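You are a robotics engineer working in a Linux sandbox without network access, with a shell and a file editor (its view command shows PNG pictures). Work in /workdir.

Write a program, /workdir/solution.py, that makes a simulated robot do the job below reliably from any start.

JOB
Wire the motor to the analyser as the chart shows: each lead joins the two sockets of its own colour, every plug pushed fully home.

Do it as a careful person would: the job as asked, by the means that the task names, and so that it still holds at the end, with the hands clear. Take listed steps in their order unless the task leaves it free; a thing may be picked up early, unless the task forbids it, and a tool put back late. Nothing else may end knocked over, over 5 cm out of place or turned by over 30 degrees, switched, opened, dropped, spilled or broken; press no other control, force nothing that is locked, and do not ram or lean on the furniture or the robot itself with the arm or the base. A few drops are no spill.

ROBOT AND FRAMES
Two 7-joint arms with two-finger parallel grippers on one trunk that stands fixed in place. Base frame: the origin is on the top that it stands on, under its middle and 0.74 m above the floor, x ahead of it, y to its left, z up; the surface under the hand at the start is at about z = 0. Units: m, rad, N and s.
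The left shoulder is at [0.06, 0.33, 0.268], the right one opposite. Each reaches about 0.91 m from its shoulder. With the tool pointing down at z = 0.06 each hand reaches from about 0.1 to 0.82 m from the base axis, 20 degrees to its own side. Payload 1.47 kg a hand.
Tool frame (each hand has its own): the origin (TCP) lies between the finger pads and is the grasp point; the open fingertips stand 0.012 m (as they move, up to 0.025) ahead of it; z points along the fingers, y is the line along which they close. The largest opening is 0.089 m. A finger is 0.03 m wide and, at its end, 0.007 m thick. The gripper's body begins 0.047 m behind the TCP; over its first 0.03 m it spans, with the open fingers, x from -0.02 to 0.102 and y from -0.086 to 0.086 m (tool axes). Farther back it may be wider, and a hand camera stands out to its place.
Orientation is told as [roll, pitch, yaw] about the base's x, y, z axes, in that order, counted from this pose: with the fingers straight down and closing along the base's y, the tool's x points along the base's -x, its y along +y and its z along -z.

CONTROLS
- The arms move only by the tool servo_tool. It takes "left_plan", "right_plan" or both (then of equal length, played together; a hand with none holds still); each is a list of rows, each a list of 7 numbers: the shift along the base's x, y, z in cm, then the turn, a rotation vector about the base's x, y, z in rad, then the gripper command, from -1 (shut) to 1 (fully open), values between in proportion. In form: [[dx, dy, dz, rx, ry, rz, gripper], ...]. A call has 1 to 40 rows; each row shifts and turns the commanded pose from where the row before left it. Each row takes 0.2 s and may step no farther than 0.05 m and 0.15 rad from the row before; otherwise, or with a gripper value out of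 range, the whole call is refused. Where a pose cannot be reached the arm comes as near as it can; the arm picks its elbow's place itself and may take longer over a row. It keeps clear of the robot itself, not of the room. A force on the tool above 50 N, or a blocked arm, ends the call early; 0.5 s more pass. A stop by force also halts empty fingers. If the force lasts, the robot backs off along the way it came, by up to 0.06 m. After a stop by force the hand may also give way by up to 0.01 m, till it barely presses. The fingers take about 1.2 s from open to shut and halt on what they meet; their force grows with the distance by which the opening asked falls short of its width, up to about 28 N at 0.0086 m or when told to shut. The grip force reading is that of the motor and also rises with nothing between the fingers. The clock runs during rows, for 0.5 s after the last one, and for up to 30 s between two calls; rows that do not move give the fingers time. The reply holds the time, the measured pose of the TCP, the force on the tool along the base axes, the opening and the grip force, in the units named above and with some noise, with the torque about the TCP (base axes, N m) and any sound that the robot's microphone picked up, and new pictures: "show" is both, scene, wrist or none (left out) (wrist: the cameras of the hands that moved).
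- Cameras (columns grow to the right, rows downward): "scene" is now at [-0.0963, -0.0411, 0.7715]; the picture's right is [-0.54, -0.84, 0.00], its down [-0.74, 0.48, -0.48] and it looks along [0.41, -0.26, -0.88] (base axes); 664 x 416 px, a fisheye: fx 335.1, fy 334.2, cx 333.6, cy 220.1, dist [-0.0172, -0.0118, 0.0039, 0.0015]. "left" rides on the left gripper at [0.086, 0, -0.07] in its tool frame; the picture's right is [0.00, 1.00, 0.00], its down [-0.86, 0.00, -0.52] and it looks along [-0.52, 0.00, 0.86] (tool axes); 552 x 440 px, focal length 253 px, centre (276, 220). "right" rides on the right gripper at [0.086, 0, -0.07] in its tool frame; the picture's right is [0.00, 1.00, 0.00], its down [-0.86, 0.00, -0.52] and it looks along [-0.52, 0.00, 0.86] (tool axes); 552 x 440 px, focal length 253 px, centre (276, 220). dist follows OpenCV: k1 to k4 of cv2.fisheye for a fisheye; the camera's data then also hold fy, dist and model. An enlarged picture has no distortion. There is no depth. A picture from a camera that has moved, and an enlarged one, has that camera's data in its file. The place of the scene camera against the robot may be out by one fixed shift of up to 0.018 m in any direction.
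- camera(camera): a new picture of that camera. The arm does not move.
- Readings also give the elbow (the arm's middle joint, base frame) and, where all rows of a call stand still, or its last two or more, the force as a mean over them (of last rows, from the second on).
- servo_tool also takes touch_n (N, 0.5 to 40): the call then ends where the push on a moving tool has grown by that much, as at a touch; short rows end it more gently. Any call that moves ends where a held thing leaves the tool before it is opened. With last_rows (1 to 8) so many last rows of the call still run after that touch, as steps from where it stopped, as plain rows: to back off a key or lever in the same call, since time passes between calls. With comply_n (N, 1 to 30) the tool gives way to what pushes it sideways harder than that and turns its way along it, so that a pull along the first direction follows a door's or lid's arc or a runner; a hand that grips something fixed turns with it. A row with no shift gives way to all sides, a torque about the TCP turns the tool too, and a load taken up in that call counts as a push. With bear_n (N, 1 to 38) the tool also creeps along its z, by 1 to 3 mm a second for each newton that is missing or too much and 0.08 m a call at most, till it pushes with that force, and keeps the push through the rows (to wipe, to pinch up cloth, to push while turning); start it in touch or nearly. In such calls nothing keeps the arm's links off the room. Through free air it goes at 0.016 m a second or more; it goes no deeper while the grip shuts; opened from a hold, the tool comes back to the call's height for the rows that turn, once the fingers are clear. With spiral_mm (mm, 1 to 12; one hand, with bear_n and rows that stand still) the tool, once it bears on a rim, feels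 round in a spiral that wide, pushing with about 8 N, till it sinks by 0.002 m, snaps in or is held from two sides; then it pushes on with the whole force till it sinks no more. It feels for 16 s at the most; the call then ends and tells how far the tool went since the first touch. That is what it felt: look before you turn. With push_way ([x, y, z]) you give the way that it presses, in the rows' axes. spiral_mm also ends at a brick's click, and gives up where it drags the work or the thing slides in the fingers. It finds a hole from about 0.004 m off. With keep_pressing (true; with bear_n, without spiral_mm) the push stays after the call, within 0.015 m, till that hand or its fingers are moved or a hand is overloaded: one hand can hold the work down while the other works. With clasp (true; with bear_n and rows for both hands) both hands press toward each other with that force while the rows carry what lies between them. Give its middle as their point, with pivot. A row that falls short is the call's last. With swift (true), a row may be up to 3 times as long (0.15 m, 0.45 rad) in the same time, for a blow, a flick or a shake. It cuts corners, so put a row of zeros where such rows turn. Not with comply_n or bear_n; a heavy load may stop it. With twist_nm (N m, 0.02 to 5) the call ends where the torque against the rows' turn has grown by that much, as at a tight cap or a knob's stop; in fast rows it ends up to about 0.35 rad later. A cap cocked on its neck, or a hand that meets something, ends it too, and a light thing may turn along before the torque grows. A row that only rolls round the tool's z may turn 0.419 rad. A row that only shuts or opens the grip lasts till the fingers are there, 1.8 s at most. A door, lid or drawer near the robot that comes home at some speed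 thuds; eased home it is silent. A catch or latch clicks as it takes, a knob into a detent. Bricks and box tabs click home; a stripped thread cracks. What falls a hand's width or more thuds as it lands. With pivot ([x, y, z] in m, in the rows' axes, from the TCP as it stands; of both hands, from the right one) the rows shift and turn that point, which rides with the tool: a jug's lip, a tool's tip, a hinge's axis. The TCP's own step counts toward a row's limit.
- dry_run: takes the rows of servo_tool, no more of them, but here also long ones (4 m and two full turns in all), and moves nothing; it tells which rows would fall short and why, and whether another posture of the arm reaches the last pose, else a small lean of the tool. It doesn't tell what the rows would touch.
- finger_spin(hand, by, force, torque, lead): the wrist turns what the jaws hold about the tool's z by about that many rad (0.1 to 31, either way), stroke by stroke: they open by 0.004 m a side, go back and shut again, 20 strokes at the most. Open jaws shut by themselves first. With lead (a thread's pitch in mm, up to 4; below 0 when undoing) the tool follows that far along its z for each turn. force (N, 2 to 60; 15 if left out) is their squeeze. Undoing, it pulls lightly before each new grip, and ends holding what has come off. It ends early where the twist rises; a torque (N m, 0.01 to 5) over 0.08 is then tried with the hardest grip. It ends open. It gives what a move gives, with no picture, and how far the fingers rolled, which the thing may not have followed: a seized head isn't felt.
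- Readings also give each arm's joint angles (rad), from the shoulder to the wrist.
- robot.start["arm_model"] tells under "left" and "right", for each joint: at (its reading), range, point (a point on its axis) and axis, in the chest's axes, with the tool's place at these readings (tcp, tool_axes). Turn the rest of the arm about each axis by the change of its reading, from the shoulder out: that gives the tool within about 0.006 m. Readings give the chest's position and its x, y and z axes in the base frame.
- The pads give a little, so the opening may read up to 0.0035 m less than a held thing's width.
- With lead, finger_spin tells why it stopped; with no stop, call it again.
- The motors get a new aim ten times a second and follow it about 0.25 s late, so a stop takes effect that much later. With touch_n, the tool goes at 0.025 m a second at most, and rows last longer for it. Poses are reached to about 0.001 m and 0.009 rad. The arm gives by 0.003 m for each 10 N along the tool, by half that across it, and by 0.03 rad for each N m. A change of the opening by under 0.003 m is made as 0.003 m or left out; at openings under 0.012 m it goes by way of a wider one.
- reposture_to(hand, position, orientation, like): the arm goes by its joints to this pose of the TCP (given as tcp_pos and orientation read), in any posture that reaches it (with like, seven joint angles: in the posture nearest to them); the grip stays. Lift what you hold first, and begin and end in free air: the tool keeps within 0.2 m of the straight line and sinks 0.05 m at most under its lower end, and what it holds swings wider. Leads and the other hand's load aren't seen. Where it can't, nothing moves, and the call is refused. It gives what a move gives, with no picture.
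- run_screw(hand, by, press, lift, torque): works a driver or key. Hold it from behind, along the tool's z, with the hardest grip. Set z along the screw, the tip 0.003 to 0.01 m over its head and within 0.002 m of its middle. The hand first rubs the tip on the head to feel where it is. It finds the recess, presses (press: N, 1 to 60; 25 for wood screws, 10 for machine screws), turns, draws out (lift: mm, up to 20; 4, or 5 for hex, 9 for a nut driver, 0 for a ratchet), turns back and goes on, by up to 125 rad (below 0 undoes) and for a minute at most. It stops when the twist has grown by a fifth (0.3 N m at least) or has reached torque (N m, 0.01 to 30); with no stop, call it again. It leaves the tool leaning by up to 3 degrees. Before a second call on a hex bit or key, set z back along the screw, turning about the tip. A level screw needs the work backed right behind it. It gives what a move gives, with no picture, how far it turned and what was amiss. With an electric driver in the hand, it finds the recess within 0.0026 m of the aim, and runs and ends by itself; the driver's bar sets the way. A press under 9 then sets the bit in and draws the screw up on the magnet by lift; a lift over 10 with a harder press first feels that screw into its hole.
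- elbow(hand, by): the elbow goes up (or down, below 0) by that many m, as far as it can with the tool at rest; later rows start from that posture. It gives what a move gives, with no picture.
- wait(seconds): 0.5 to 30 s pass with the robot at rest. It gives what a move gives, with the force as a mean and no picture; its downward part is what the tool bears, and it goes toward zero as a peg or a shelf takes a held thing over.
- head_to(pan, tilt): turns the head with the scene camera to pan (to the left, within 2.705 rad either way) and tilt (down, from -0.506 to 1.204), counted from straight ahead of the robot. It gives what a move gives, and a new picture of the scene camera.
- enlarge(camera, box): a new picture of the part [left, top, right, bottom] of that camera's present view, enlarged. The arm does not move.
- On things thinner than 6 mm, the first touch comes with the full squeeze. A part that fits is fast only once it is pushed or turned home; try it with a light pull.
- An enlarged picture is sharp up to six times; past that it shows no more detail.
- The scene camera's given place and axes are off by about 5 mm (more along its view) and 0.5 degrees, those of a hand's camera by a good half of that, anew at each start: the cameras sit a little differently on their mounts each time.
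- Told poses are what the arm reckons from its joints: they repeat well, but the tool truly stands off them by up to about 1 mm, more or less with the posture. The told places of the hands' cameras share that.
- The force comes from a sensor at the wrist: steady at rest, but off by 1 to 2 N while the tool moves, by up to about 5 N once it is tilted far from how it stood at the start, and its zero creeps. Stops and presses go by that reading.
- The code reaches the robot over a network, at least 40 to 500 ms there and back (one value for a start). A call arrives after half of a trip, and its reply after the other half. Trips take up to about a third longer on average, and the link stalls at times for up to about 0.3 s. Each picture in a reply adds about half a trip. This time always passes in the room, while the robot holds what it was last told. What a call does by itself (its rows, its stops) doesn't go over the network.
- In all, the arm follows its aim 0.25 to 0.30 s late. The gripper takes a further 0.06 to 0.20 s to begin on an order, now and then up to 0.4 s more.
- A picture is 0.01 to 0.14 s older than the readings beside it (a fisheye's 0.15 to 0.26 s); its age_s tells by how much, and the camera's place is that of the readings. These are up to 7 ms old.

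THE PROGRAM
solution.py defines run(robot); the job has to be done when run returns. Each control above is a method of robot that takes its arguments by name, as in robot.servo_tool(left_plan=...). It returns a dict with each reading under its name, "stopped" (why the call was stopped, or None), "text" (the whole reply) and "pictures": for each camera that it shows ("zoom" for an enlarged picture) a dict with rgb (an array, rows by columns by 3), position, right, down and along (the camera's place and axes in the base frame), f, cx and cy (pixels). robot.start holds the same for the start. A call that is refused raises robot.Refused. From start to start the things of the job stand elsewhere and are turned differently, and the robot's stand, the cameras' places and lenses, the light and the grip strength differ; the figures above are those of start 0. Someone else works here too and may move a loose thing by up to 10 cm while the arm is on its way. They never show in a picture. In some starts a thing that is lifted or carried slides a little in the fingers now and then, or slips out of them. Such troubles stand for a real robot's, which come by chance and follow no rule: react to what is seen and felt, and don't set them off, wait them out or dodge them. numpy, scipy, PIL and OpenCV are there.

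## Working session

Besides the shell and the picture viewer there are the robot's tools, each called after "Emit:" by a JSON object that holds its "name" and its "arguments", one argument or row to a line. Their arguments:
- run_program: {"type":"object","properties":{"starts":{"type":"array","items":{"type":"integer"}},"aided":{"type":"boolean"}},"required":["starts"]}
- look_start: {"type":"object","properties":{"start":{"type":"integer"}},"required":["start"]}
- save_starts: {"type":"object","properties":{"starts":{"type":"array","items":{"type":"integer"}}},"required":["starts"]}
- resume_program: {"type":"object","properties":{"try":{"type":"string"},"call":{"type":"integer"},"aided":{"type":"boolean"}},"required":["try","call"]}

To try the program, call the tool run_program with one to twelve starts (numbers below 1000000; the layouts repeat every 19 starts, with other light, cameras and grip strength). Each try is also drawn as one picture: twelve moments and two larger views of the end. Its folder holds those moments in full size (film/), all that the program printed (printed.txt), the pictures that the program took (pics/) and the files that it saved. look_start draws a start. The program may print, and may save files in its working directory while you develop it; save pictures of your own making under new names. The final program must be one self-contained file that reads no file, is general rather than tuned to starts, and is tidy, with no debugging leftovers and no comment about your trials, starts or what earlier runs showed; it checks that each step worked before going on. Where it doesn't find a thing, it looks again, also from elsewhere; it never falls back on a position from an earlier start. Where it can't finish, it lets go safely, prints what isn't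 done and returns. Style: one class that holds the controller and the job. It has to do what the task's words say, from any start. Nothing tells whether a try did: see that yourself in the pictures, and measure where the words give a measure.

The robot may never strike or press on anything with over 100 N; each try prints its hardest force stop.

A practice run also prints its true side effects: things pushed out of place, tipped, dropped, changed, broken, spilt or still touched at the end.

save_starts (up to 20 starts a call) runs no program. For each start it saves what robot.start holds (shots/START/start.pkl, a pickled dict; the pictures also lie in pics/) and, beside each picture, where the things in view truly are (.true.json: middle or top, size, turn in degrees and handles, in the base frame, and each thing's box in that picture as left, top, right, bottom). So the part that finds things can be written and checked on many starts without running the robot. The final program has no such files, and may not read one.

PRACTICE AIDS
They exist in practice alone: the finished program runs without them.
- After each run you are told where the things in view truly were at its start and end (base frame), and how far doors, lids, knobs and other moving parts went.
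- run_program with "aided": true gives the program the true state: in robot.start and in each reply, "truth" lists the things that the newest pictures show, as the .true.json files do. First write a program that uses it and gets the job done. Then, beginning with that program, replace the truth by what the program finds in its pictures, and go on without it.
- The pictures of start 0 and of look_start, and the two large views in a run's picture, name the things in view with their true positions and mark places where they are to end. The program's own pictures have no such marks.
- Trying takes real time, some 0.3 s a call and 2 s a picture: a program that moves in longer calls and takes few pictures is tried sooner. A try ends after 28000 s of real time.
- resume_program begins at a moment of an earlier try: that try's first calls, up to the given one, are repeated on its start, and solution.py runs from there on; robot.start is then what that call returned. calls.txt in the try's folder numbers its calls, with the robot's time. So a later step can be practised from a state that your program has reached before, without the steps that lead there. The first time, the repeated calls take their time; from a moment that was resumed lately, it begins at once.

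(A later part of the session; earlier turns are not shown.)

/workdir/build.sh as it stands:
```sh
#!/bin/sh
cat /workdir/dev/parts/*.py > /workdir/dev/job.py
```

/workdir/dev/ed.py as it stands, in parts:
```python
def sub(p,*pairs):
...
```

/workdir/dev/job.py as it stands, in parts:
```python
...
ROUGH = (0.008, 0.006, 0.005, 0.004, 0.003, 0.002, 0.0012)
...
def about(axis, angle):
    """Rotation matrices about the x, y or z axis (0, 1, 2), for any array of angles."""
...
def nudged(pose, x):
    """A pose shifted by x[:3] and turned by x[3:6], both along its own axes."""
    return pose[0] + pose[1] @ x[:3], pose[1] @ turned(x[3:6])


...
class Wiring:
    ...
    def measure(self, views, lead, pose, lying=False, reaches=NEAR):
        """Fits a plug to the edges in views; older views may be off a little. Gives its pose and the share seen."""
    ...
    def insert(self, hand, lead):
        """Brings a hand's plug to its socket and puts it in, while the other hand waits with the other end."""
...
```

```bash
cd /workdir; cat dev/parts/58_lead.py dev/parts/60_handle.py dev/parts/70_job.py
```

```text
    # ------------------------------------------------------------------ handling a lead

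    def shut(self, hand, held, chances):
        """Shuts the fingers on a plug. The grip has so many chances of putting the plug in."""
        self.set_opening(hand, 0.0)
        self.grips[hand] = SimpleNamespace(held=held, width=self.width(hand), chances=chances)
        if self.width(hand) < 0.003:
            raise RuntimeError("the %s hand has shut on nothing" % hand)

    def let_go(self, hand):
        self.grips[hand] = None
        self.set_opening(hand, max(self.width(hand) + 0.006, 0.019))

    def carry(self, hand, *poses):
        start = self.pose(hand)
        if self.glide(hand, *poses, pace=0.02, touch=10):
            self.glide(hand, steps([self.pose(hand), start], 0.03, 0.3)[0], touch=10)
            raise RuntimeError("the %s hand or its lead is caught" % hand)

    def together(self, goals):
        """Moves hands that hold one lead to their goals by turns, so that the cord stays slack."""
        ways = {hand: steps([self.pose(hand), goal], 0.05, 0.5) for hand, goal in goals.items()}
        while any(ways.values()):
            hand = min((hand for hand in ways if ways[hand]), key=lambda hand: (
                not self.is_free(hand, ways[hand][0]), abs(np.linalg.norm(ways[hand][0][0] - self.pose(OTHER[hand])[0]) - SPAN)))
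            if np.linalg.norm(ways[hand][0][0] - self.pose(OTHER[hand])[0]) > SPAN + 0.11:
                raise RuntimeError("the hands cannot move on without straining the lead")
            self.carry(hand, ways[hand].pop(0))

    def pick_up(self, lead):
        """Takes one of a lead's loose plugs from above and lifts the lead clear."""
        if all(len(self.tries_at(lead, plug)) > 1 for plug, _ in self.loose[lead]):
            self.search_for(lead)
        for _ in range(3):
            plan = best_of(islice(self.pick_plans(lead), 6))
            if plan is None:
                self.tried += [(lead, None, plug[0]) for plug, _ in self.loose[lead]]
                raise RuntimeError("no %s plug can be reached" % lead)
            hand = plan.hand
            self.park(OTHER[hand])
            self.set_opening(hand, plan.manner[2])
            self.travel(hand, plan.start)
            view = self.zoom(hand, plan.plug[0], 0.2)
            plug = self.spot([view, plan.view], lead, plan.plug)
            if plug is None or np.linalg.norm(plug[0] - plan.plug[0]) < 0.015:
                break
            self.loose[lead] = [(plug, view)]
        self.tried.append((lead, plan.manner, plan.plug[0]))
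        tool = plug and self.top_grip(plug, plan.manner)
        if tool is None:
            raise RuntimeError("the %s plug is not free where it was seen" % lead)
        self.glide(hand, above(tool, CORD_HEIGHT), pace=0.02)
        self.glide(hand, tool, pace=0.005, touch=7)
        self.shut(hand, joined(inverse(self.pose(hand)), plug), 0)
        self.carry(hand, above(tool, CORD_HEIGHT + 0.04))

    def tip_out(self, hand):
        """Turns the held plug's cord end downward for a moment, so that a loop that is hooked over it slides off."""
        start = self.pose(hand)
        for swing in (0.4, 0.8, 1.6):
            level, tipped = ((TIPPING_PLACE * (1, SIDE[hand], 1), self.holding_axes(hand, swing, lean)) for lean in (0, -1.15))
            if self.is_free(hand, level, tipped, level, start):
                self.carry(hand, level, tipped)
                self.now = self.robot.wait(seconds=3)
                self.carry(hand, level, start)
                return

    def present(self, holder, lead):
        """Hangs a held lead so that the other hand can take its free plug. Gives that plug and the holder's swing."""
        hand = OTHER[holder]
        turn, side = FIRST_SWINGS[self.setbacks[lead] % len(FIRST_SWINGS)]
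        holding = self.holding_pose(holder, turn)
        if np.linalg.norm(self.pose(holder)[0] - holding[0]) > 0.01:
            self.park(hand)
            if self.pose(holder)[0][2] < LIFTED - 0.01:
                self.carry(holder, self.lifted(holder, self.pose(holder)))
            self.get_ready(holder, lead if self.grips[holder].chances > 0 else None, [holding, self.giving_pose(holder)])
        self.dangling = [box(*HANGING_BOX, CATCH_PLACE)]
        for last in (False, False, True):
            plug = self.hanging_plug(hand, lead, SIDE[hand] * side) or self.hanging_plug(hand, lead, SIDE[hand] * side)
            if plug is None:
                self.park(hand)
                self.tip_out(holder)
                raise RuntimeError("the %s plug is not seen hanging at the catching place" % lead)
            swings, costs = facings(hand, lead, plug)
            turns = np.clip(turn + beyond(swings, CATCH_SWINGS), *self.turning_range(holder, turn))
            goal = turns[(costs + np.abs(beyond(swings + turn - turns, CATCH_SWINGS)) + 0.2 * np.abs(turns - turn)).argmin()]
            if last or abs(goal - turn) < 0.25:
                return plug, turn
            self.park(hand)
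            self.carry(holder, *self.turning(holder, turn, goal))
            turn = goal

    def close_in(self, hand, lead, plug, tool):
        """Sets the open fingers round a hanging plug, and gives its pose in the tool's axes.

        If the hand has pushed the cord, it is laid flatter.
        """
        self.opening[hand] = 0.045
        for flatter in (0, 0.2, 0.2):
            tilt = turned(-flatter * tool[1][:, 1])
            tool = plug[0] + tilt @ (tool[0] - plug[0]), tilt @ tool[1]
            self.glide(hand, tool, pace=0.005)
            self.now = self.robot.wait(seconds=2)
            view = self.zoom(hand, plug[0] + 0.01 * UP, 0.1)
            x, (share,) = fit(lambda x: [(view, plug_parts(lead), nudged(plug, x))],
                              [0.006, 0.006, 0.002, 0.08, 0.08, 0.05], ROUGH[2:])
            if share > 0.3 and np.linalg.norm(x[:2]) < 0.0045:
                break
        seen = nudged(plug, x) if share > 0.3 else plug
        self.opening[hand] = 0.03
        self.glide(hand, (tool[0] + seen[0] - plug[0], tool[1]), pace=0.003)
        return joined(inverse(self.pose(hand)), seen)

    def catch(self, holder, lead):
        """Takes the free plug of a held lead with the other hand, in the grip for putting it in."""
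        hand = OTHER[holder]
        self.set_opening(hand, FULL_WIDTH)
        plug, turn = self.present(holder, lead)
        self.dangling = [box(*HANGING_BOX, plug[0])]
        swings, costs = facings(hand, lead, plug)
        swings = swings[np.argsort(costs + np.abs(swings - np.mean(CATCH_SWINGS)))]
        swings = [*swings[:5], np.clip(swings[0], 0.85, 1.7)]
        easy = catching_way((CATCH_PLACE, pin_down(SIDE[hand] * 1.3)))[1]
        before, tool, _ = self.get_ready(hand, lead, *([*catching_way(faced(plug, SIDE[hand] * swing), most), easy]
                                                       for swing in swings for most in (0.5, 0.25, 0.1)))
        self.glide(hand, before, tool, pace=0.01)
        p, R = self.close_in(hand, lead, plug, tool)
        self.shut(hand, (p * (1, 0, 1), about(1, pitch_of(R))), 2)
        self.carry(hand, easy)
        if abs(self.width(hand) - (0.017 if lead == "black" else 0.013)) > 0.0013:
            self.let_go(hand)
            self.set_opening(hand, FULL_WIDTH)
            self.shift(hand, (0, 0.1 * SIDE[hand], 0))
            raise RuntimeError("the fingers have not shut squarely on the hanging %s plug" % lead)
        self.carry(holder, *self.turning(holder, turn, 0, dip=0))
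        if not -0.35 < pitch_of(R) - SLANT < 0.16:
            self.grips[hand].chances = self.grips[holder].chances = 0
            raise RuntimeError("the %s plug is caught askew" % lead)

    def hand_over(self, hand):
        """Leaves the lead to the other hand, lowering the plug that is let go to near where it will hang."""
        if not self.attempt(self.together, {hand: self.giving_pose(hand), OTHER[hand]: self.holding_pose(OTHER[hand])}):
            hand = min(HANDS, key=lambda hand: self.pose(hand)[0][2])
        self.let_go(hand)
        self.set_opening(hand, FULL_WIDTH)
        self.shift(hand, (0, 0.06 * SIDE[hand], 0))

    def put_down(self, hand):
        """Lays a held plug on the table beside the rig."""
        if self.grips[OTHER[hand]]:
            self.hand_over(hand)
        else:
            place = self.rig[0] + self.rig[1] @ (ROW, 0.24 * SIDE[hand], 0), self.pose(hand)[1]
            self.carry(hand, above(place, self.pose(hand)[0][2]))
            self.glide(hand, above(place, 0.06), pace=0.01, touch=6)

    # ------------------------------------------------------------------ putting a plug in

    def look_in_hand(self, hand, lead, grip, view, first=False):
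        """Measures anew how far the held plug has slid and swung between the pads. Tells whether it is seen.

        After the first look, the ring of its socket shows behind a round plug, so only its edges are followed.
        """
        tool, (p, R) = self.pose(hand), grip.held
        slide, clear = seen_slide(view, lead, joined(tool, grip.held)) if first or lead == "black" else (0, 0)
        pivot = p + (slide * (clear > 0.2) - 0.018) * R[:, 2]

        def held(x):
            axes = about(1, x[3]) @ R
            return pivot + R @ x[:3] + 0.018 * axes[:, 2], axes

        x, shares = fit(lambda x: [(view, parts, joined(tool, held(x))) for parts in telling_parts(lead)],
                        [0.0005, 0.0015, 0.001 if clear > 0.2 else 0.003, 0.03], NEAR)
        grip.held = held(x)
        return clear + sum(shares) > 0.4

    def look_at_socket(self, hand, grip, socket, rig, first=False):
        """Sees the held plug and its socket in one picture. Gives the rig's pose and the line of sight."""
        view = self.zoom(hand, self.socket_pose(socket, rig)[0] + 0.02 * UP, 0.12)
        if not self.look_in_hand(hand, socket[0], grip, view, first) and first:
            raise RuntimeError("the %s plug is not seen in the fingers" % socket[0])
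        rim, hole = socket_marks(self.sockets[socket], socket[0] == "black")
        rig, share = self.fit_rig([view], rig, ROUGH if first else NEAR)
        x, shares = fit(lambda x: [(view, [mark], nudged(rig, np.r_[x, 0, 0, 0])) for mark in (rim, hole)],
                        [0.0015, 0.0015, 0.001], NEAR[1:])
        if share < 0.3 and sum(shares) < 0.3:
            raise RuntimeError("the %s socket of the %s is not seen" % socket)
        rig = nudged(rig, np.r_[x, 0, 0, 0])
        return rig, self.socket_pose(socket, rig)[0] - view["position"]

    def peck(self, hand, place, depth):
        """Lifts the pin, brings the tool over a place and pushes down till it bears. Gives the force in free air."""
        R = self.pose(hand)[1]
        self.glide(hand, raised(self.pose(hand), 0.003), (place + 0.003 * UP, R), pace=0.003)
        for _ in range(3):
            miss = (place - self.pose(hand)[0]) * (1, 1, 0)
            if np.linalg.norm(miss) > 0.0003:
                self.shift(hand, miss)
        self.play(hand, [STILL] * 2)
        idle = self.force(hand)
        self.shift(hand, -(depth + 0.003) * UP, pace=0.0007, touch=5)
        self.press(hand, idle, 6)
        return idle

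    def enter(self, hand, grip, socket, seat):
        """Stands the pin on the face beside its hole, sees the way from there, and feels for the hole."""
        lead, rig, self.snapped = socket[0], self.rig, False
        place = joined(inverse(rig), seat)

        def tool_at(gap, across=0.0):
            return joined(joined(rig, (place[0] + (across, 0, PIN[lead] + gap), place[1])), inverse(grip.held))

        def tip(tool):
            p, R = joined(tool, grip.held)
            return p + PIN[lead] * R[:, 2]

        if self.glide(hand, tool_at(0.016), pace=0.005, touch=8):
            raise RuntimeError("something lies over the %s socket of the %s" % socket)
        rig, _ = self.look_at_socket(hand, grip, socket, rig, first=True)
        self.glide(hand, tool_at(0.012, -0.01), tool_at(0.004, -0.01), pace=0.003)
        self.peck(hand, tool_at(0.002, -0.01)[0], 0.004)
        bearing = self.pose(hand)
        for across in DITHER:
            rig, sight = self.look_at_socket(hand, grip, socket, rig)
            start, hole = tip(bearing), self.socket_pose(socket, rig)[0]
            if abs(start[2] - FACE) > 0.0045:
                raise RuntimeError("the pin does not meet the rig's face")
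            way = hole + sight * (start - hole)[2] / sight[2] + across * rig[1][:, 0] - start
            idle = self.peck(hand, bearing[0] + way, PIN[lead] - 0.003)
            if self.pose(hand)[0][2] < bearing[0][2] - 0.0008:
                self.press(hand, idle, 13)
            if self.pose(hand)[0][2] < bearing[0][2] - 0.0025:
                self.look_in_hand(hand, lead, grip, self.zoom(hand, hole + 0.02 * UP, 0.12))
                if self.snapped or tip(self.pose(hand))[2] < start[2] - 0.002:
                    return idle
        raise RuntimeError("the %s plug does not find its socket" % lead)

    def press(self, hand, idle, most):
        """Pushes down, giving way sideways, till a plug snaps in or the push reaches `most`; then eases off."""
        for _ in range(20):
            load = self.force(hand) - idle
            if self.snapped or load[2] > most:
                break
            self.play(hand, [np.r_[np.clip(load[:2] / SIDE_STIFFNESS, -0.0005, 0.0005), -0.0012, 0, 0, 0], STILL, STILL])
        self.play(hand, [np.r_[0, 0, max(self.force(hand)[2] - idle[2], 0) / STIFFNESS, 0, 0, 0], STILL, STILL])

    def push_home(self, hand, grip, socket, seat, idle):
        """Pushes the entered plug till it snaps in. If it sticks, it is left to right itself and gripped again."""
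        self.press(hand, idle, 18)
        for gap in (0.009, 0.007):
            if not self.snapped:
                p, R = raised(joined(seat, inverse(good_hold())), gap)
                self.set_opening(hand, grip.width + 0.005)
                self.glide(hand, (p + R[:, 1] * (R[:, 1] @ (self.pose(hand)[0] - p)), R), pace=0.004, touch=8)
                self.set_opening(hand, 0.0)
                if abs(self.width(hand) - grip.width) > 0.002:
                    self.let_go(hand)
                    break
                self.press(hand, idle, 30)
        if not self.snapped:
            grip.chances = 0
            raise RuntimeError("the %s plug does not go home" % socket[0])

    def insert(self, hand, lead):
        """Brings a hand's plug to its socket and puts it in, while the other hand waits with the other end."""
        grip, socket, other = self.grips[hand], (lead, BLOCK[hand]), OTHER[hand]
        grip.chances -= 1
        plans = list(self.ways_in(hand, self.joints(hand)[None], self.pose(hand), grip.held, socket))
        plan = best_of(plans) or max(plans, key=lambda plan: plan.room)
        if self.grips[other]:
            waiting = self.waiting_pose(other, socket)
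            self.together({hand: plan.way[0], other: above(waiting, plan.way[0][0][2])})
            self.carry(other, waiting)
        self.carry(hand, *plan.way)
        self.push_home(hand, grip, socket, plan.seat, self.enter(hand, grip, socket, plan.seat))
        self.plugged.append(socket)
        self.let_go(hand)
        self.withdraw(hand)
        self.park(hand)

    def unplug(self, hand, lead):
        """Draws a plug out of its socket, so that the lead's other end can be taken anew."""
        socket, other = (lead, BLOCK[hand]), OTHER[hand]
        if self.grips[other]:
            self.carry(other, self.waiting_pose(other, socket))
        self.plugged.remove(socket)
        try:
            tool = joined(self.seats(hand, socket)[0], inverse(good_hold()))
            over, entry, top = self.lane(tool)
            self.set_opening(hand, 0.026 if lead == "black" else 0.021)
            self.get_ready(hand, lead, [top])
            self.carry(hand, entry, over)
            self.glide(hand, raised(tool, 0.001), pace=0.003, touch=8)
            self.shut(hand, good_hold(), 2)
        except self.troubles:
            self.plugged += [socket] * (self.grips[hand] is None)
            raise
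        self.glide(hand, over, pace=0.002)
        self.carry(hand, entry, top)

    def withdraw(self, hand):
        """Takes a hand back up to free air, by another way if it meets something on the first."""
        tool = self.pose(hand)
        if tool[0][2] < WAITING - 0.01:
            ways = [self.lane(tool)] * bool(tool[1][2, 0] < -0.3) + [[above(tool, CORD_HEIGHT + 0.04)]]
            ways.sort(key=lambda way: -min(self.trace(hand, self.joints(hand), [tool, *way])[1][0], -0.004))
            if self.glide(hand, *ways[0], pace=0.02, touch=8):
                self.glide(hand, raised(tool, 0.025), pace=0.01, touch=15)
                self.glide(hand, ways[-1][-1], pace=0.01, touch=20)

    # ------------------------------------------------------------------ the job

    def take_stock(self):
        """Checks the rig's place and finds the loose plugs in an overview."""
        views = self.overview()
        rig, share = self.fit_rig(views, self.rig)
        if share < 0.3:
            rig, share = self.fit_rig(views, self.find_rig(self.see("scene")), ROUGH)
        if np.linalg.norm(rig[0] - self.rig[0]) > 0.003:
            self.rig = rig[0] * (1, 1, 0), about(2, heading(rig[1][:, 0]))
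        for lead in LEADS:
            found = [(share, pose, view) for view in views if self.open_sockets(lead)
                     for share, pose in self.loose_plugs([view], lead, np.array([0.25, 0, 0]), (0.32, 0.52))]
            self.loose[lead] = [f[1:] for f in distinct(sorted(found, key=lambda f: -f[0]), lambda f: f[1])[:2]]

    def next_lead(self):
        """The lead to go on with: one that lies on top. Setbacks put it off."""
        waiting = [lead for lead in LEADS if self.open_sockets(lead) and self.setbacks[lead] < MOST_SETBACKS]
        return min(waiting, default=None, key=lambda lead: self.setbacks[lead] // 3 + 1.1 * self.is_covered(lead))

    def advance(self, lead):
        """Takes the step that the state of a lead calls for."""
        holding = sorted((hand for hand in HANDS if self.grips[hand]), key=lambda hand: self.pose(hand)[0][2])
        unfit = [hand for hand in holding if self.grips[hand].chances <= 0]
        served = [hand for hand in HANDS if (lead, BLOCK[hand]) in self.plugged]
        if served and (unfit or not holding):
            self.unplug(served[0], lead)
        elif not holding:
            self.pick_up(lead)
        elif len(holding) == 1 and not served:
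            self.catch(holding[0], lead)
        elif unfit:
            self.hand_over(unfit[-1])
        else:
            self.insert(holding[0], lead)

    def check_hands(self):
        """Notes plugs that have slipped in the fingers or out of them, and brings low hands back up."""
        self.dangling = []
        for hand, grip in self.grips.items():
            if grip and self.width(hand) < 0.003:
                self.attempt(self.let_go, hand)
            elif grip and abs(self.width(hand) - grip.width) > 0.002:
                grip.chances = 0
            self.attempt(self.withdraw, hand)

    def wire(self, lead):
        """Goes on with a lead till it is in, is in neither hand, or has had too many setbacks."""
        while self.open_sockets(lead) and self.setbacks[lead] < MOST_SETBACKS:
            self.setbacks[lead] += not self.attempt(self.advance, lead)
            self.check_hands()
            if not any(self.grips.values()):
                return
        for hand in HANDS:
            if self.grips[hand]:
                self.attempt(self.put_down, hand)
                self.attempt(self.let_go, hand)
                self.attempt(self.withdraw, hand)

    def attempt(self, step, *arguments):
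        """Runs a step and tells whether it worked."""
        try:
            step(*arguments)
        except self.troubles as trouble:
            print("setback:", trouble)
            return False
        return True

    def run(self):
        if any(self.attempt(self.survey) for _ in range(3)):
            while any(self.attempt(self.take_stock) for _ in range(3)) and self.next_lead():
                self.wire(self.next_lead())
        for hand in HANDS:
            self.attempt(self.park, hand)
        for lead in LEADS:
            for socket in self.open_sockets(lead):
                print("not done: the %s plug in the %s" % socket)


def run(robot):
    Wiring(robot).run()
```

```bash
cd /workdir; cat dev/devrun.py; cat dev/ed.py; cat l.sh lg.sh fk.sh; cat fl.py
```

```text
"Wraps the job with logging; never part of the final program."
import sys,pickle,time,os,glob,traceback,json
import job
from job import *
np.set_printoptions(precision=4,suppress=True,linewidth=200)
LOG=[]
def print(*a,**k):
    import builtins
    if not LOG: LOG.append(open('log.txt','w'))
    builtins.print(*a,file=LOG[0],flush=True)
job.print=lambda *a:None
class Proxy:
    def __init__(s,r,n=0): s.r=r; s.n=n; s.start=r.start; s.Refused=r.Refused; s.truth=None; s.last=r.start
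    def __getattr__(s,k):
        f=getattr(s.r,k)
        def g(**a):
            try: o=f(**a)
            except s.Refused as e:
                print('   #%d refused %s %s'%(s.n,k,e),{k:(np.round(v,3).tolist() if k!='hand' else v) for k,v in a.items() if 'plan' not in k},[s.last[h+'_joint angles'] for h in HANDS]); raise
            s.n+=1
            if 'left_joint angles' in o:
                s.last=o; open('joints.txt','a').write('%d %s %s\n'%(s.n,k,json.dumps([o[h+x] for h in HANDS for x in ('_joint angles','_tcp_pos','_ft_force','_width')])))
            if o.get('truth'): s.truth=o['truth']
            if o.get('stopped') and 'as much as' not in o['stopped']: print('   #%d stop: %s'%(s.n,o['stopped'][:110]))
            h=[l for l in o['text'].split('\n') if 'heard' in l]
            if h: print('   #%d %s'%(s.n,h))
            return o
        return g
def ps(pose):
    p,R=pose; return '[%.4f %.4f %.4f] h%.0f t%.1f r%.0f'%(*p,np.degrees(heading(R[:,2])),np.degrees(-np.arcsin(R[2,2])),np.degrees(heading(plug_axes(R[:,2]).T@R[:,0])))
def hs(h): return '[%.1f %.1f %.1f] b%.1f'%(*(h[0]@h[1]*1000),np.degrees(np.arctan2(h[1][0,2],h[1][2,2])))
class Dev(Wiring):
    def say(s,*a): print('#%d t%.0f'%(s.robot.n,s.now['t']),*a,flush=True)
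    def true(s,lead,pose):
        T=[t for t in (s.robot.truth or []) if 'plug' in t['name'] and t['name'].startswith(lead.replace('black','sensor'))]
        if not T: return ''
        c=pose[0]-pose[1][:,2]*(0.0125 if lead=='black' else 0.01); t=min(T,key=lambda t:np.linalg.norm(c-t['centre']))
        return '| err %s true yaw%.0f tilt%.0f'%(((c-t['centre'])*1000).round(1),t['yaw']+90,90-t['tilt'])
    def as_view(s,camera,picture):
        v=super().as_view(camera,picture); v['n']=getattr(s.robot,'n',0)
        pickle.dump(dict({k:x for k,x in v.items() if k not in('image','rgb')},truth=s.robot.truth),open('v%04d.pkl'%v['n'],'wb')); return v
    def dump(s,tag):
        st={k:v for k,v in s.__dict__.items() if k not in('robot','now','last_view','troubles','shs')}
        st['loose']={k:[(p,dict(v,image=None,rgb=None)) for p,v in L] for k,L in s.loose.items()}
        st['last_view']={k:dict(v,image=np.zeros(v['image'].shape,np.uint8),rgb=None) for k,v in s.last_view.items()}
        pickle.dump((st,{k:v for k,v in s.now.items() if k!='pictures'}),open('s%04d.pkl'%s.robot.n,'wb')); s.say('==',tag)
    def calibrate(s,h): super().calibrate(h); s.say('cal',h,s.mount_error[h],s.rig[0])
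    def attempt(s,step,*a):
        def f(*a):
            try: step(*a)
            except s.troubles as e:
                s.say('FAIL',type(e).__name__[:3],e,[f.name+':%d'%f.lineno for f in traceback.extract_tb(e.__traceback__) if 'job.py' in f.filename]); s.see('scene'); raise
        return super().attempt(f,*a)
    def take_stock(s,*a):
        s.now=s.robot.wait(seconds=0.5); s.dump('')
        t=time.process_time(); r=super().take_stock(*a); s.say('stock',' '.join('%s%d%s'%(k[:3],len(v),'c'*bool(len(v)==2 and s.is_covered(k))) for k,v in s.loose.items()),'%.1fs'%(time.process_time()-t))
        if s.plugged:
            for y in (0.08,-0.08): s.zoom('scene',s.rig[0]+s.rig[1]@(ROW,y,FACE+0.02),0.15)
        if s.robot.n>=LIMIT[0] or len(s.plugged)>=LIMIT[1]: raise KeyboardInterrupt
    def advance(s,lead):
        if sum(s.setbacks.values())>LIMIT[2]: raise KeyboardInterrupt
        s.now=s.robot.wait(seconds=0.5); s.dump(lead); s.see('scene'); super().advance(lead)
    def pick_up(s,lead): super().pick_up(lead); s.say('PICKED',lead,np.round(s.tried[-1][1],2),[(h,g.width) for h,g in s.grips.items() if g])
    def catch(s,holder,lead):
        super().catch(holder,lead); h=OTHER[holder]; g=s.grips[h]; s.zoom(h,s.pose(h)[0]-0.02*UP,0.12); s.say('CAUGHT',h,'w%.4f'%g.width,hs(g.held),s.true(lead,joined(s.pose(h),g.held)))
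    def tip_out(s,hand): super().tip_out(hand); s.say('TIPPED',hand,s.pose(hand)[1][:,2]); s.see('scene')
    def turning(s,h,a,b,**k):
        if sys._getframe(1).f_code.co_name=='present': s.say('turning %.2f -> %.2f'%(a,b))
        return super().turning(h,a,b,**k)
    def close_in(s,hand,lead,plug,tool):
        r=super().close_in(hand,lead,plug,tool); P=joined(s.pose(hand),r); s.say('close',((P[0]-plug[0])*1000).round(1),np.round(SH[-1],2),'flat%.2f'%np.linalg.norm(turn_between(tool[1],s.pose(hand)[1])),s.true(lead,P)); return r
    def hand_over(s,hand): super().hand_over(hand); s.say('HANDED',hand)
    def unplug(s,hand,lead): super().unplug(hand,lead); s.say('UNPLUGGED',hand)
    def hanging_plug(s,hand,lead,swing):
        r=super().hanging_plug(hand,lead,swing)
        if r is None: s.say('hanging NONE',np.round(max(s.shs,key=sum,default=[]),2)); return
        s.say('hanging',((r[0]-CATCH_PLACE)*1000).round(),'tilt%.0f'%np.degrees(np.arccos(-r[1][2,2])),'to%.0f'%np.degrees(heading(r[1][:,2])),'x%.0f'%(np.degrees(heading(r[1][:,0]))%180),np.round(max(s.shs,key=sum),2),s.true(lead,r)); return r
    shs=[]
    def guesses(s,*a): s.shs=[]; return super().guesses(*a)
    def measure(s,*a,**k): r=super().measure(*a,**k); s.sh=np.round(r[1],2); s.shs=s.shs+[r[1]]; return r
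    def spot(s,views,lead,*a): r=super().spot(views,lead,*a); s.say('spot',r and ps(r),s.sh,r and s.true(lead,r)); return r
    def glide(s,hand,*poses,**o):
        try: return super().glide(hand,*poses,**o)
        except RuntimeError as e:
            if 'not free' in str(e):
                import data; s.say('  blocked',data.whyway(s,hand,s.joints(hand),[s.pose(hand),*poses]),s.joints(hand).round(2))
            raise
    def look_at_socket(s,hand,grip,socket,rig,**a):
        r=super().look_at_socket(hand,grip,socket,rig,**a); P=joined(s.pose(hand),grip.held); tip=P[0]+PIN[socket[0]]*P[1][:,2]
        hole=s.socket_pose(socket,r[0])[0]; way=hole+r[1]*(tip-hole)[2]/r[1][2]-tip
        s.say('look',hs(grip.held),s.true(socket[0],P)[1:],'z%.1f'%((tip[2]-FACE)*1000),'way',(way@r[0][1]*1000)[:2].round(1),'blind',((s.socket_pose(socket)[0]-tip)@r[0][1]*1000)[:2].round(1),np.round(SH[-3]+SH[-2]+SH[-1],2)); return r
    def press(s,hand,idle,most):
        s.plog=[]; r=super().press(hand,idle,most); z0=s.plog[0][0]
        if most>6: s.say('  press',most,s.snapped,'z0 %.1f'%z0,' '.join('%.1f:%.0f,%.0f,%.0f'%(z-z0,*(f-idle)) for z,f in s.plog)); s.plog=None; return r
    def peck(s,hand,place,depth):
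        r=super().peck(hand,place,depth); s.say('peck',((s.pose(hand)[0]-place)*1000).round(1)); return r
    plog=None
    def play(s,hand,rows,**o):
        r=super().play(hand,rows,**o)
        if s.plog is not None: s.plog.append((s.pose(hand)[0][2]*1000,s.force(hand)))
        if r and o.get('touch_n',0) not in (0,5): s.say('  touch',o['touch_n'],s.pose(hand)[0],s.force(hand))
        return r
    def push_home(s,hand,grip,socket,seat,idle):
        super().push_home(hand,grip,socket,seat,idle); s.zoom(hand,seat[0]+0.02*UP,0.12); s.say('IN',socket,s.true(socket[0],seat))
SH=[]
_fit=job.fit
def fit2(*a,**k): r=_fit(*a,**k); SH.append([float(x) for x in r[1]]); del SH[:-3]; return r
job.fit=fit2
LIMIT=[10**6,9,6]
def go(robot,resume=None,plugs=9,setbacks=5,lead=None):
    LIMIT[1:]=plugs,setbacks
    try:
        if resume:
            w=load(robot,*resume); w.now=robot.start; w.setbacks=dict.fromkeys(LEADS,0); w.survey=lambda:None
            w.dump=lambda tag,d=w.dump:(w.__dict__.pop('survey',0),w.__dict__.pop('dump',0),d(tag))
            if lead: w.wire(lead); w.survey=lambda:None; w.dump=lambda tag,d=w.dump:(w.__dict__.pop('survey',0),w.__dict__.pop('dump',0),d(tag))
        else: w=Dev(Proxy(robot))
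        w.run()
    except KeyboardInterrupt:
        pass
    w.say('end',len(w.plugged),w.setbacks)
def load(robot,run,n):
    f=max(f for f in glob.glob('/workdir/runs/%s*/s*.pkl'%run) if int(f[-8:-4])<=n)
    st,now=pickle.load(open(f,'rb'))
    w=Dev.__new__(Dev); w.__dict__.update(st); w.robot=Proxy(robot,n); w.now=robot.start; w.troubles=(RuntimeError,ValueError,cv2.error,robot.Refused)
    for h in HANDS:
        if w.width(h)<0.018: w.opening[h]=0.0
    return w
def side_cam(w,hand,target,dirs,dist=0.42):
    for d in dirs:
        a=unit(d); r=unit(np.cross(a,UP)); c,s=np.cos(0.5435),np.sin(0.5435)
        R=np.column_stack([r,np.cross(a,r),a])@np.array([[0,1,0],[-c,0,-s],[-s,0,c]])
        if w.go_to(hand,target-dist*a-R@CAMERA_PLACE,R): return True
def sub(p,*pairs):
    p='/workdir/dev/parts/'+p.replace('.py','')+'.py' if not p.startswith('dev') else '/workdir/'+p
    s=open(p).read()
    for a,b in pairs:
        if isinstance(a,tuple):
            i=s.index(a[0]); j=s.index(a[1],i) if a[1] else len(s); s=s[:i]+b+s[j:]
        else:
            assert s.count(a)==1,(p,a,s.count(a)); s=s.replace(a,b)
    open(p,'w').write(s)
#!/bin/sh
for d in runs/$1*; do echo $d; ./lg.sh $(basename $d) "${2:-FAIL|IN |end|stop|blocked|CAUGHT|UNPL|hanging|refus|pop|PICK|touch|TIPP|turning|close}" ${3:-150}; done
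#!/bin/sh
# lg.sh RUN [pattern] [width] [from] [to]
d=$(ls -d runs/$1 runs/$1* 2>/dev/null | head -1); f=$d/log.txt; [ -f $f ] || f=$d/printed.txt
awk -v a=${4:-0} -v b=${5:-99999} '{n=$1; sub("#","",n)} n+0>=a && n+0<=b' $f | grep -E "${2:-FAIL|IN |end|stop|plan}" | sed -E "s/  +/ /g; s/true //; s/0\.([0-9]{3})[0-9]/.\1/g; s/ t[0-9]+ / /; s/'//g; s/, None, \)/)/; s/FAIL Run/FAIL/; s/:[0-9]+(,|\])/\1/g" | cut -c1-${3:-150}
#!/bin/sh
(timeout 250 python3 dev/fake.py $1 $2 0 1 2 3 4 5 6 7 8 9 > tmp/f1.txt 2>&1 &  timeout 250 python3 dev/fake.py $1 $2 10 11 12 13 14 15 16 17 18 > tmp/f2.txt 2>&1; wait); cat tmp/f1.txt tmp/f2.txt | grep -v put_down
# fl.py cols scale RUN:call ... : the last hand zoom at or before each call
import sys; sys.path.insert(0,'/workdir/dev')
from data import *
ims=[]; k=float(sys.argv[2])
for a in sys.argv[3:]:
    if ':' in a: run,a=a.split(':')
    kind='camera' if a[-1]=='s' else 'enlarge'; n=int(a.rstrip('s'))
    N=[int(l.split()[0]) for l in open(rundir(run)+'/calls.txt') if l.split()[3]==kind]
    n=min(c for c in N if c>=n) if kind=='camera' else max(c for c in N if c<=n)
    im=cv2.imread(picfile(run,n))
    if kind=='camera': im=cv2.resize(im[70:310,190:491],(552,440),interpolation=cv2.INTER_CUBIC)
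    elif im.shape[0]>500: im=cv2.resize(im,(440,440),interpolation=cv2.INTER_AREA)
    im=cv2.resize(im,None,fx=k,fy=k,interpolation=cv2.INTER_AREA); cv2.putText(im,run[-2:]+':%d'%n,(3,14),0,0.5,(255,0,255),2); ims.append(im)
mont(ims,'/workdir/tmp/m.png',int(sys.argv[1]),1)
```

```bash
cd /workdir; python3 - <<'E'
import sys; sys.path.insert(0,'dev')
from ed import sub
sub('50_find',("pose, shares = self.measure(views, lead, max(found, key=lambda f: sum(f[1]))[0], False)","pose, shares = self.measure(views, lead, max(found, key=lambda f: sum(f[1]))[0], reaches=ROUGH)"),
 ("self.measure(views, lead, (place, axes @ about(2, roll)), False)","self.measure(views, lead, (place, axes @ about(2, roll)))"),
 ("self.measure(views, lead, guess, False)","self.measure(views, lead, guess)"))
sub('58_lead',("""            if share > 0.3 and np.linalg.norm(x[:2]) < 0.0045:
                break
        seen = nudged(plug, x) if share > 0.3 else plug
""","""            pushed = np.linalg.norm(x[:2]) > 0.0045
            if share > 0.18 and not pushed:
                break
        seen = nudged(plug, x) if pushed and share > 0.3 else plug
"""))
E
./build.sh; python3 -c "import sys; sys.path.insert(0,'dev'); import devrun"; cat solution.py
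```

```text
import sys; sys.path.insert(0,'/workdir/dev'); import devrun
def run(robot): devrun.go(robot,setbacks=5)
```

Emit:
{"name": "run_program", "arguments": {
  "starts": [57,59,61,62],
  "aided": true
}}

```text
start 57: the program ran to its end; ended at 1461 s after 880 calls; force stops 0; side effects: none; picture: runs/048_start57/film.png
truly, at the start (base frame, m): blue phase lead middle [0.315, -0.232, 0.004]; blue phase plug middle [0.255, -0.146, 0.006], turned 81.0 degrees; blue phase plug middle [0.248, -0.187, 0.006], turned 81.0 degrees; yellow phase lead middle [0.308, 0.246, 0.003]; yellow phase plug middle [0.211, 0.294, 0.006], turned 75.0 degrees; yellow phase plug middle [0.2, 0.253, 0.006], turned 75.0 degrees; orange phase lead middle [0.301, 0.138, 0.003]; orange phase plug middle [0.194, 0.155, 0.006], turned 92.0 degrees; orange phase plug middle [0.196, 0.113, 0.006], turned 92.0 degrees; sensor lead middle [0.254, -0.234, 0.003]; sensor plug middle [0.153, -0.196, 0.006], turned 102.0 degrees; sensor plug middle [0.161, -0.237, 0.006], turned 102.0 degrees; motor test rig middle [0.375, -0.053, 0.027], turned -91.0 degrees; wiring chart middle [0.613, -0.073, 0.133], turned -101.0 degrees
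truly, at the end (base frame, m): blue phase lead middle [0.33, -0.005, 0.081]; blue phase plug middle [0.338, -0.116, 0.055], turned 41.0 degrees; blue phase plug middle [0.342, 0.072, 0.055], turned -91.0 degrees; yellow phase lead middle [0.29, -0.04, 0.086]; yellow phase plug middle [0.337, -0.146, 0.055], turned 179.0 degrees; yellow phase plug middle [0.341, 0.042, 0.054], turned -80.0 degrees; orange phase lead middle [0.358, -0.081, 0.082]; orange phase plug middle [0.341, 0.012, 0.054], turned -87.0 degrees; orange phase plug middle [0.337, -0.176, 0.054], turned -139.0 degrees; sensor lead middle [0.356, -0.04, 0.062]; sensor plug middle [0.339, -0.02, 0.057], turned -90.0 degrees; sensor plug middle [0.339, -0.084, 0.058], turned -93.0 degrees; wiring chart middle [0.613, -0.073, 0.133], turned -101.0 degrees

start 59: the program ran to its end; ended at 1630 s after 1000 calls; force stops 0; side effects: none; picture: runs/048_start59/film.png
truly, at the start (base frame, m): blue phase lead middle [0.403, -0.207, 0.003]; blue phase plug middle [0.295, -0.226, 0.006], turned 115.0 degrees; blue phase plug middle [0.312, -0.264, 0.006], turned 115.0 degrees; yellow phase lead middle [0.296, 0.229, 0.003]; yellow phase plug middle [0.191, 0.257, 0.006], turned 86.0 degrees; yellow phase plug middle [0.188, 0.215, 0.006], turned 86.0 degrees; orange phase lead middle [0.28, 0.147, 0.003]; orange phase plug middle [0.175, 0.139, 0.006], turned 99.0 degrees; orange phase plug middle [0.182, 0.098, 0.006], turned 99.0 degrees; sensor lead middle [0.45, -0.344, 0.003]; sensor plug middle [0.357, -0.356, 0.006], turned 125.0 degrees; sensor plug middle [0.381, -0.39, 0.006], turned 125.0 degrees; wiring chart middle [0.595, -0.127, 0.133], turned -90.0 degrees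; motor test rig middle [0.346, -0.025, 0.027], turned -81.0 degrees
truly, at the end (base frame, m): blue phase lead middle [0.256, 0.002, 0.09]; blue phase plug middle [0.321, -0.094, 0.055], turned -175.0 degrees; blue phase plug middle [0.292, 0.092, 0.055], turned -68.0 degrees; yellow phase lead middle [0.261, -0.028, 0.086]; yellow phase plug middle [0.325, -0.124, 0.055], turned -168.0 degrees; yellow phase plug middle [0.296, 0.062, 0.055], turned -67.0 degrees; orange phase lead middle [0.271, -0.079, 0.089]; orange phase plug middle [0.33, -0.153, 0.055], turned -83.0 degrees; orange phase plug middle [0.301, 0.032, 0.055], turned 9.0 degrees; sensor lead middle [0.345, -0.033, 0.073]; sensor plug middle [0.306, 0.001, 0.057], turned -79.0 degrees; sensor plug middle [0.316, -0.063, 0.057], turned -82.0 degrees; wiring chart middle [0.595, -0.127, 0.133], turned -90.0 degrees

start 61: the program ran to its end; ended at 1502 s after 895 calls; force stops 0; side effects: none; picture: runs/048_start61/film.png
truly, at the start (base frame, m): blue phase lead middle [0.281, -0.201, 0.003]; blue phase plug middle [0.182, -0.167, 0.006], turned 118.0 degrees; blue phase plug middle [0.202, -0.204, 0.006], turned 118.0 degrees; yellow phase lead middle [0.276, 0.276, 0.003]; yellow phase plug middle [0.169, 0.26, 0.006], turned 109.0 degrees; yellow phase plug middle [0.183, 0.221, 0.006], turned 109.0 degrees; orange phase lead middle [0.375, 0.183, 0.003]; orange phase plug middle [0.268, 0.198, 0.006], turned 93.0 degrees; orange phase plug middle [0.27, 0.156, 0.006], turned 93.0 degrees; sensor lead middle [0.367, -0.327, 0.003]; sensor plug middle [0.268, -0.288, 0.006], turned 80.0 degrees; sensor plug middle [0.261, -0.33, 0.006], turned 80.0 degrees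; motor test rig middle [0.359, -0.044, 0.027], turned -73.0 degrees; wiring chart middle [0.63, -0.022, 0.133], turned -102.0 degrees
truly, at the end (base frame, m): blue phase lead middle [0.264, -0.04, 0.097]; blue phase plug middle [0.343, -0.116, 0.055], turned -85.0 degrees; blue phase plug middle [0.288, 0.064, 0.054], turned -62.0 degrees; yellow phase lead middle [0.335, -0.057, 0.072]; yellow phase plug middle [0.297, 0.035, 0.055], turned -27.0 degrees; yellow phase plug middle [0.352, -0.145, 0.055], turned -70.0 degrees; orange phase lead middle [0.351, -0.079, 0.085]; orange phase plug middle [0.305, 0.006, 0.056], turned -74.0 degrees; orange phase plug middle [0.361, -0.173, 0.054], turned -116.0 degrees; sensor lead middle [0.262, -0.058, 0.081]; sensor plug middle [0.333, -0.085, 0.058], turned -73.0 degrees; sensor plug middle [0.315, -0.024, 0.057], turned -71.0 degrees

start 62: the program ran to its end; ended at 2672 s after 1471 calls; force stops 0; side effects: none; picture: runs/048_start62/film.png
truly, at the start (base frame, m): blue phase lead middle [0.269, -0.145, 0.003]; blue phase plug middle [0.179, -0.082, 0.006], turned 79.0 degrees; yellow phase lead middle [0.246, 0.243, 0.003]; yellow phase plug middle [0.159, 0.242, 0.006], turned 71.0 degrees; yellow phase plug middle [0.145, 0.203, 0.006], turned 71.0 degrees; orange phase lead middle [0.404, 0.248, 0.003]; orange phase plug middle [0.321, 0.277, 0.006], turned 78.0 degrees; orange phase plug middle [0.312, 0.236, 0.006], turned 78.0 degrees; sensor lead middle [0.347, -0.315, 0.003]; sensor plug middle [0.249, -0.275, 0.006], turned 79.0 degrees; sensor plug middle [0.241, -0.316, 0.006], turned 79.0 degrees; motor test rig middle [0.323, 0.036, 0.027], turned -94.0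 degrees; wiring chart middle [0.575, 0.08, 0.133], turned -81.0 degrees
truly, at the end (base frame, m): blue phase lead middle [0.244, 0.086, 0.096]; blue phase plug middle [0.283, -0.025, 0.055], turned -153.0 degrees; blue phase plug middle [0.296, 0.162, 0.055], turned -113.0 degrees; yellow phase lead middle [0.259, 0.034, 0.077]; yellow phase plug middle [0.281, -0.055, 0.055], turned -99.0 degrees; yellow phase plug middle [0.294, 0.133, 0.056], turned 134.0 degrees; orange phase lead middle [0.317, 0.005, 0.07]; orange phase plug middle [0.292, 0.102, 0.055], turned -90.0 degrees; orange phase plug middle [0.278, -0.085, 0.055], turned -100.0 degrees; sensor lead middle [0.312, 0.039, 0.064]; sensor plug middle [0.29, 0.07, 0.057], turned -92.0 degrees; sensor plug middle [0.285, 0.007, 0.057], turned -96.0 degrees; wiring chart middle [0.575, 0.08, 0.133], turned -81.0 degrees
```

```bash
cd /workdir; ./l.sh 048 "FAIL|end|stop|blocked|UNPL|refus|pop|touch|TIPP|turning|HANDED" 170
```

```text
runs/048_start57
#72 HANDED right
#240 turning 0.00 -> -0.50
#276 HANDED right
#289 turning 0.00 -> -0.80
#481 HANDED right
#680 touch 7 [.201 .154 .028] [-0.4 0.6 -0.4]
#723 HANDED left
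#880 end 8 {yellow: 0, black: 0, blue: 0, orange: 0}
runs/048_start59
#72 HANDED right
#267 HANDED right
#280 turning 0.00 -> -0.79
#451 FAIL the black plug does not find its socket [advance, insert, enter]
#616 HANDED left
#802 HANDED right
#833 TIPPED left [ .003 -.335 -.942]
#834 FAIL the blue plug is not seen hanging at the catching place [advance, catch, present]
#849 turning -0.60 -> -0.35
#1000 end 8 {yellow: 0, black: 1, blue: 1, orange: 0}
runs/048_start61
#72 HANDED right
#257 HANDED right
#270 turning 0.00 -> 0.40
#307 FAIL the arm fell short [advance, insert, together, carry, glide]
#311 FAIL the arm fell short [advance, insert, together, carry, glide]
#325 HANDED right
#517 turning 0.00 -> 0.70
#555 HANDED left
#568 turning 0.00 -> 0.25
#756 HANDED left
#895 end 8 {yellow: 0, black: 2, blue: 0, orange: 0}
runs/048_start62
#57 turning 0.00 -> -0.35
#93 HANDED left
#108 turning 0.00 -> -0.95
#274 turning 0.00 -> 0.37
#310 HANDED left
#323 turning 0.00 -> -0.67
#532 FAIL the black plug does not find its socket [advance, insert, enter]
#643 FAIL the black plug does not find its socket [advance, insert, enter]
 #659 [heard: pop]
#661 UNPLUGGED left
#681 HANDED right
#696 turning 0.30 -> -1.93
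#868 FAIL the black plug does not find its socket [advance, insert, enter]
#1052 HANDED right
#1237 FAIL the orange plug is caught askew [advance, catch]
#1253 HANDED left
#1295 HANDED right
#1471 end 8 {yellow: 0, black: 3, blue: 0, orange: 1}
```

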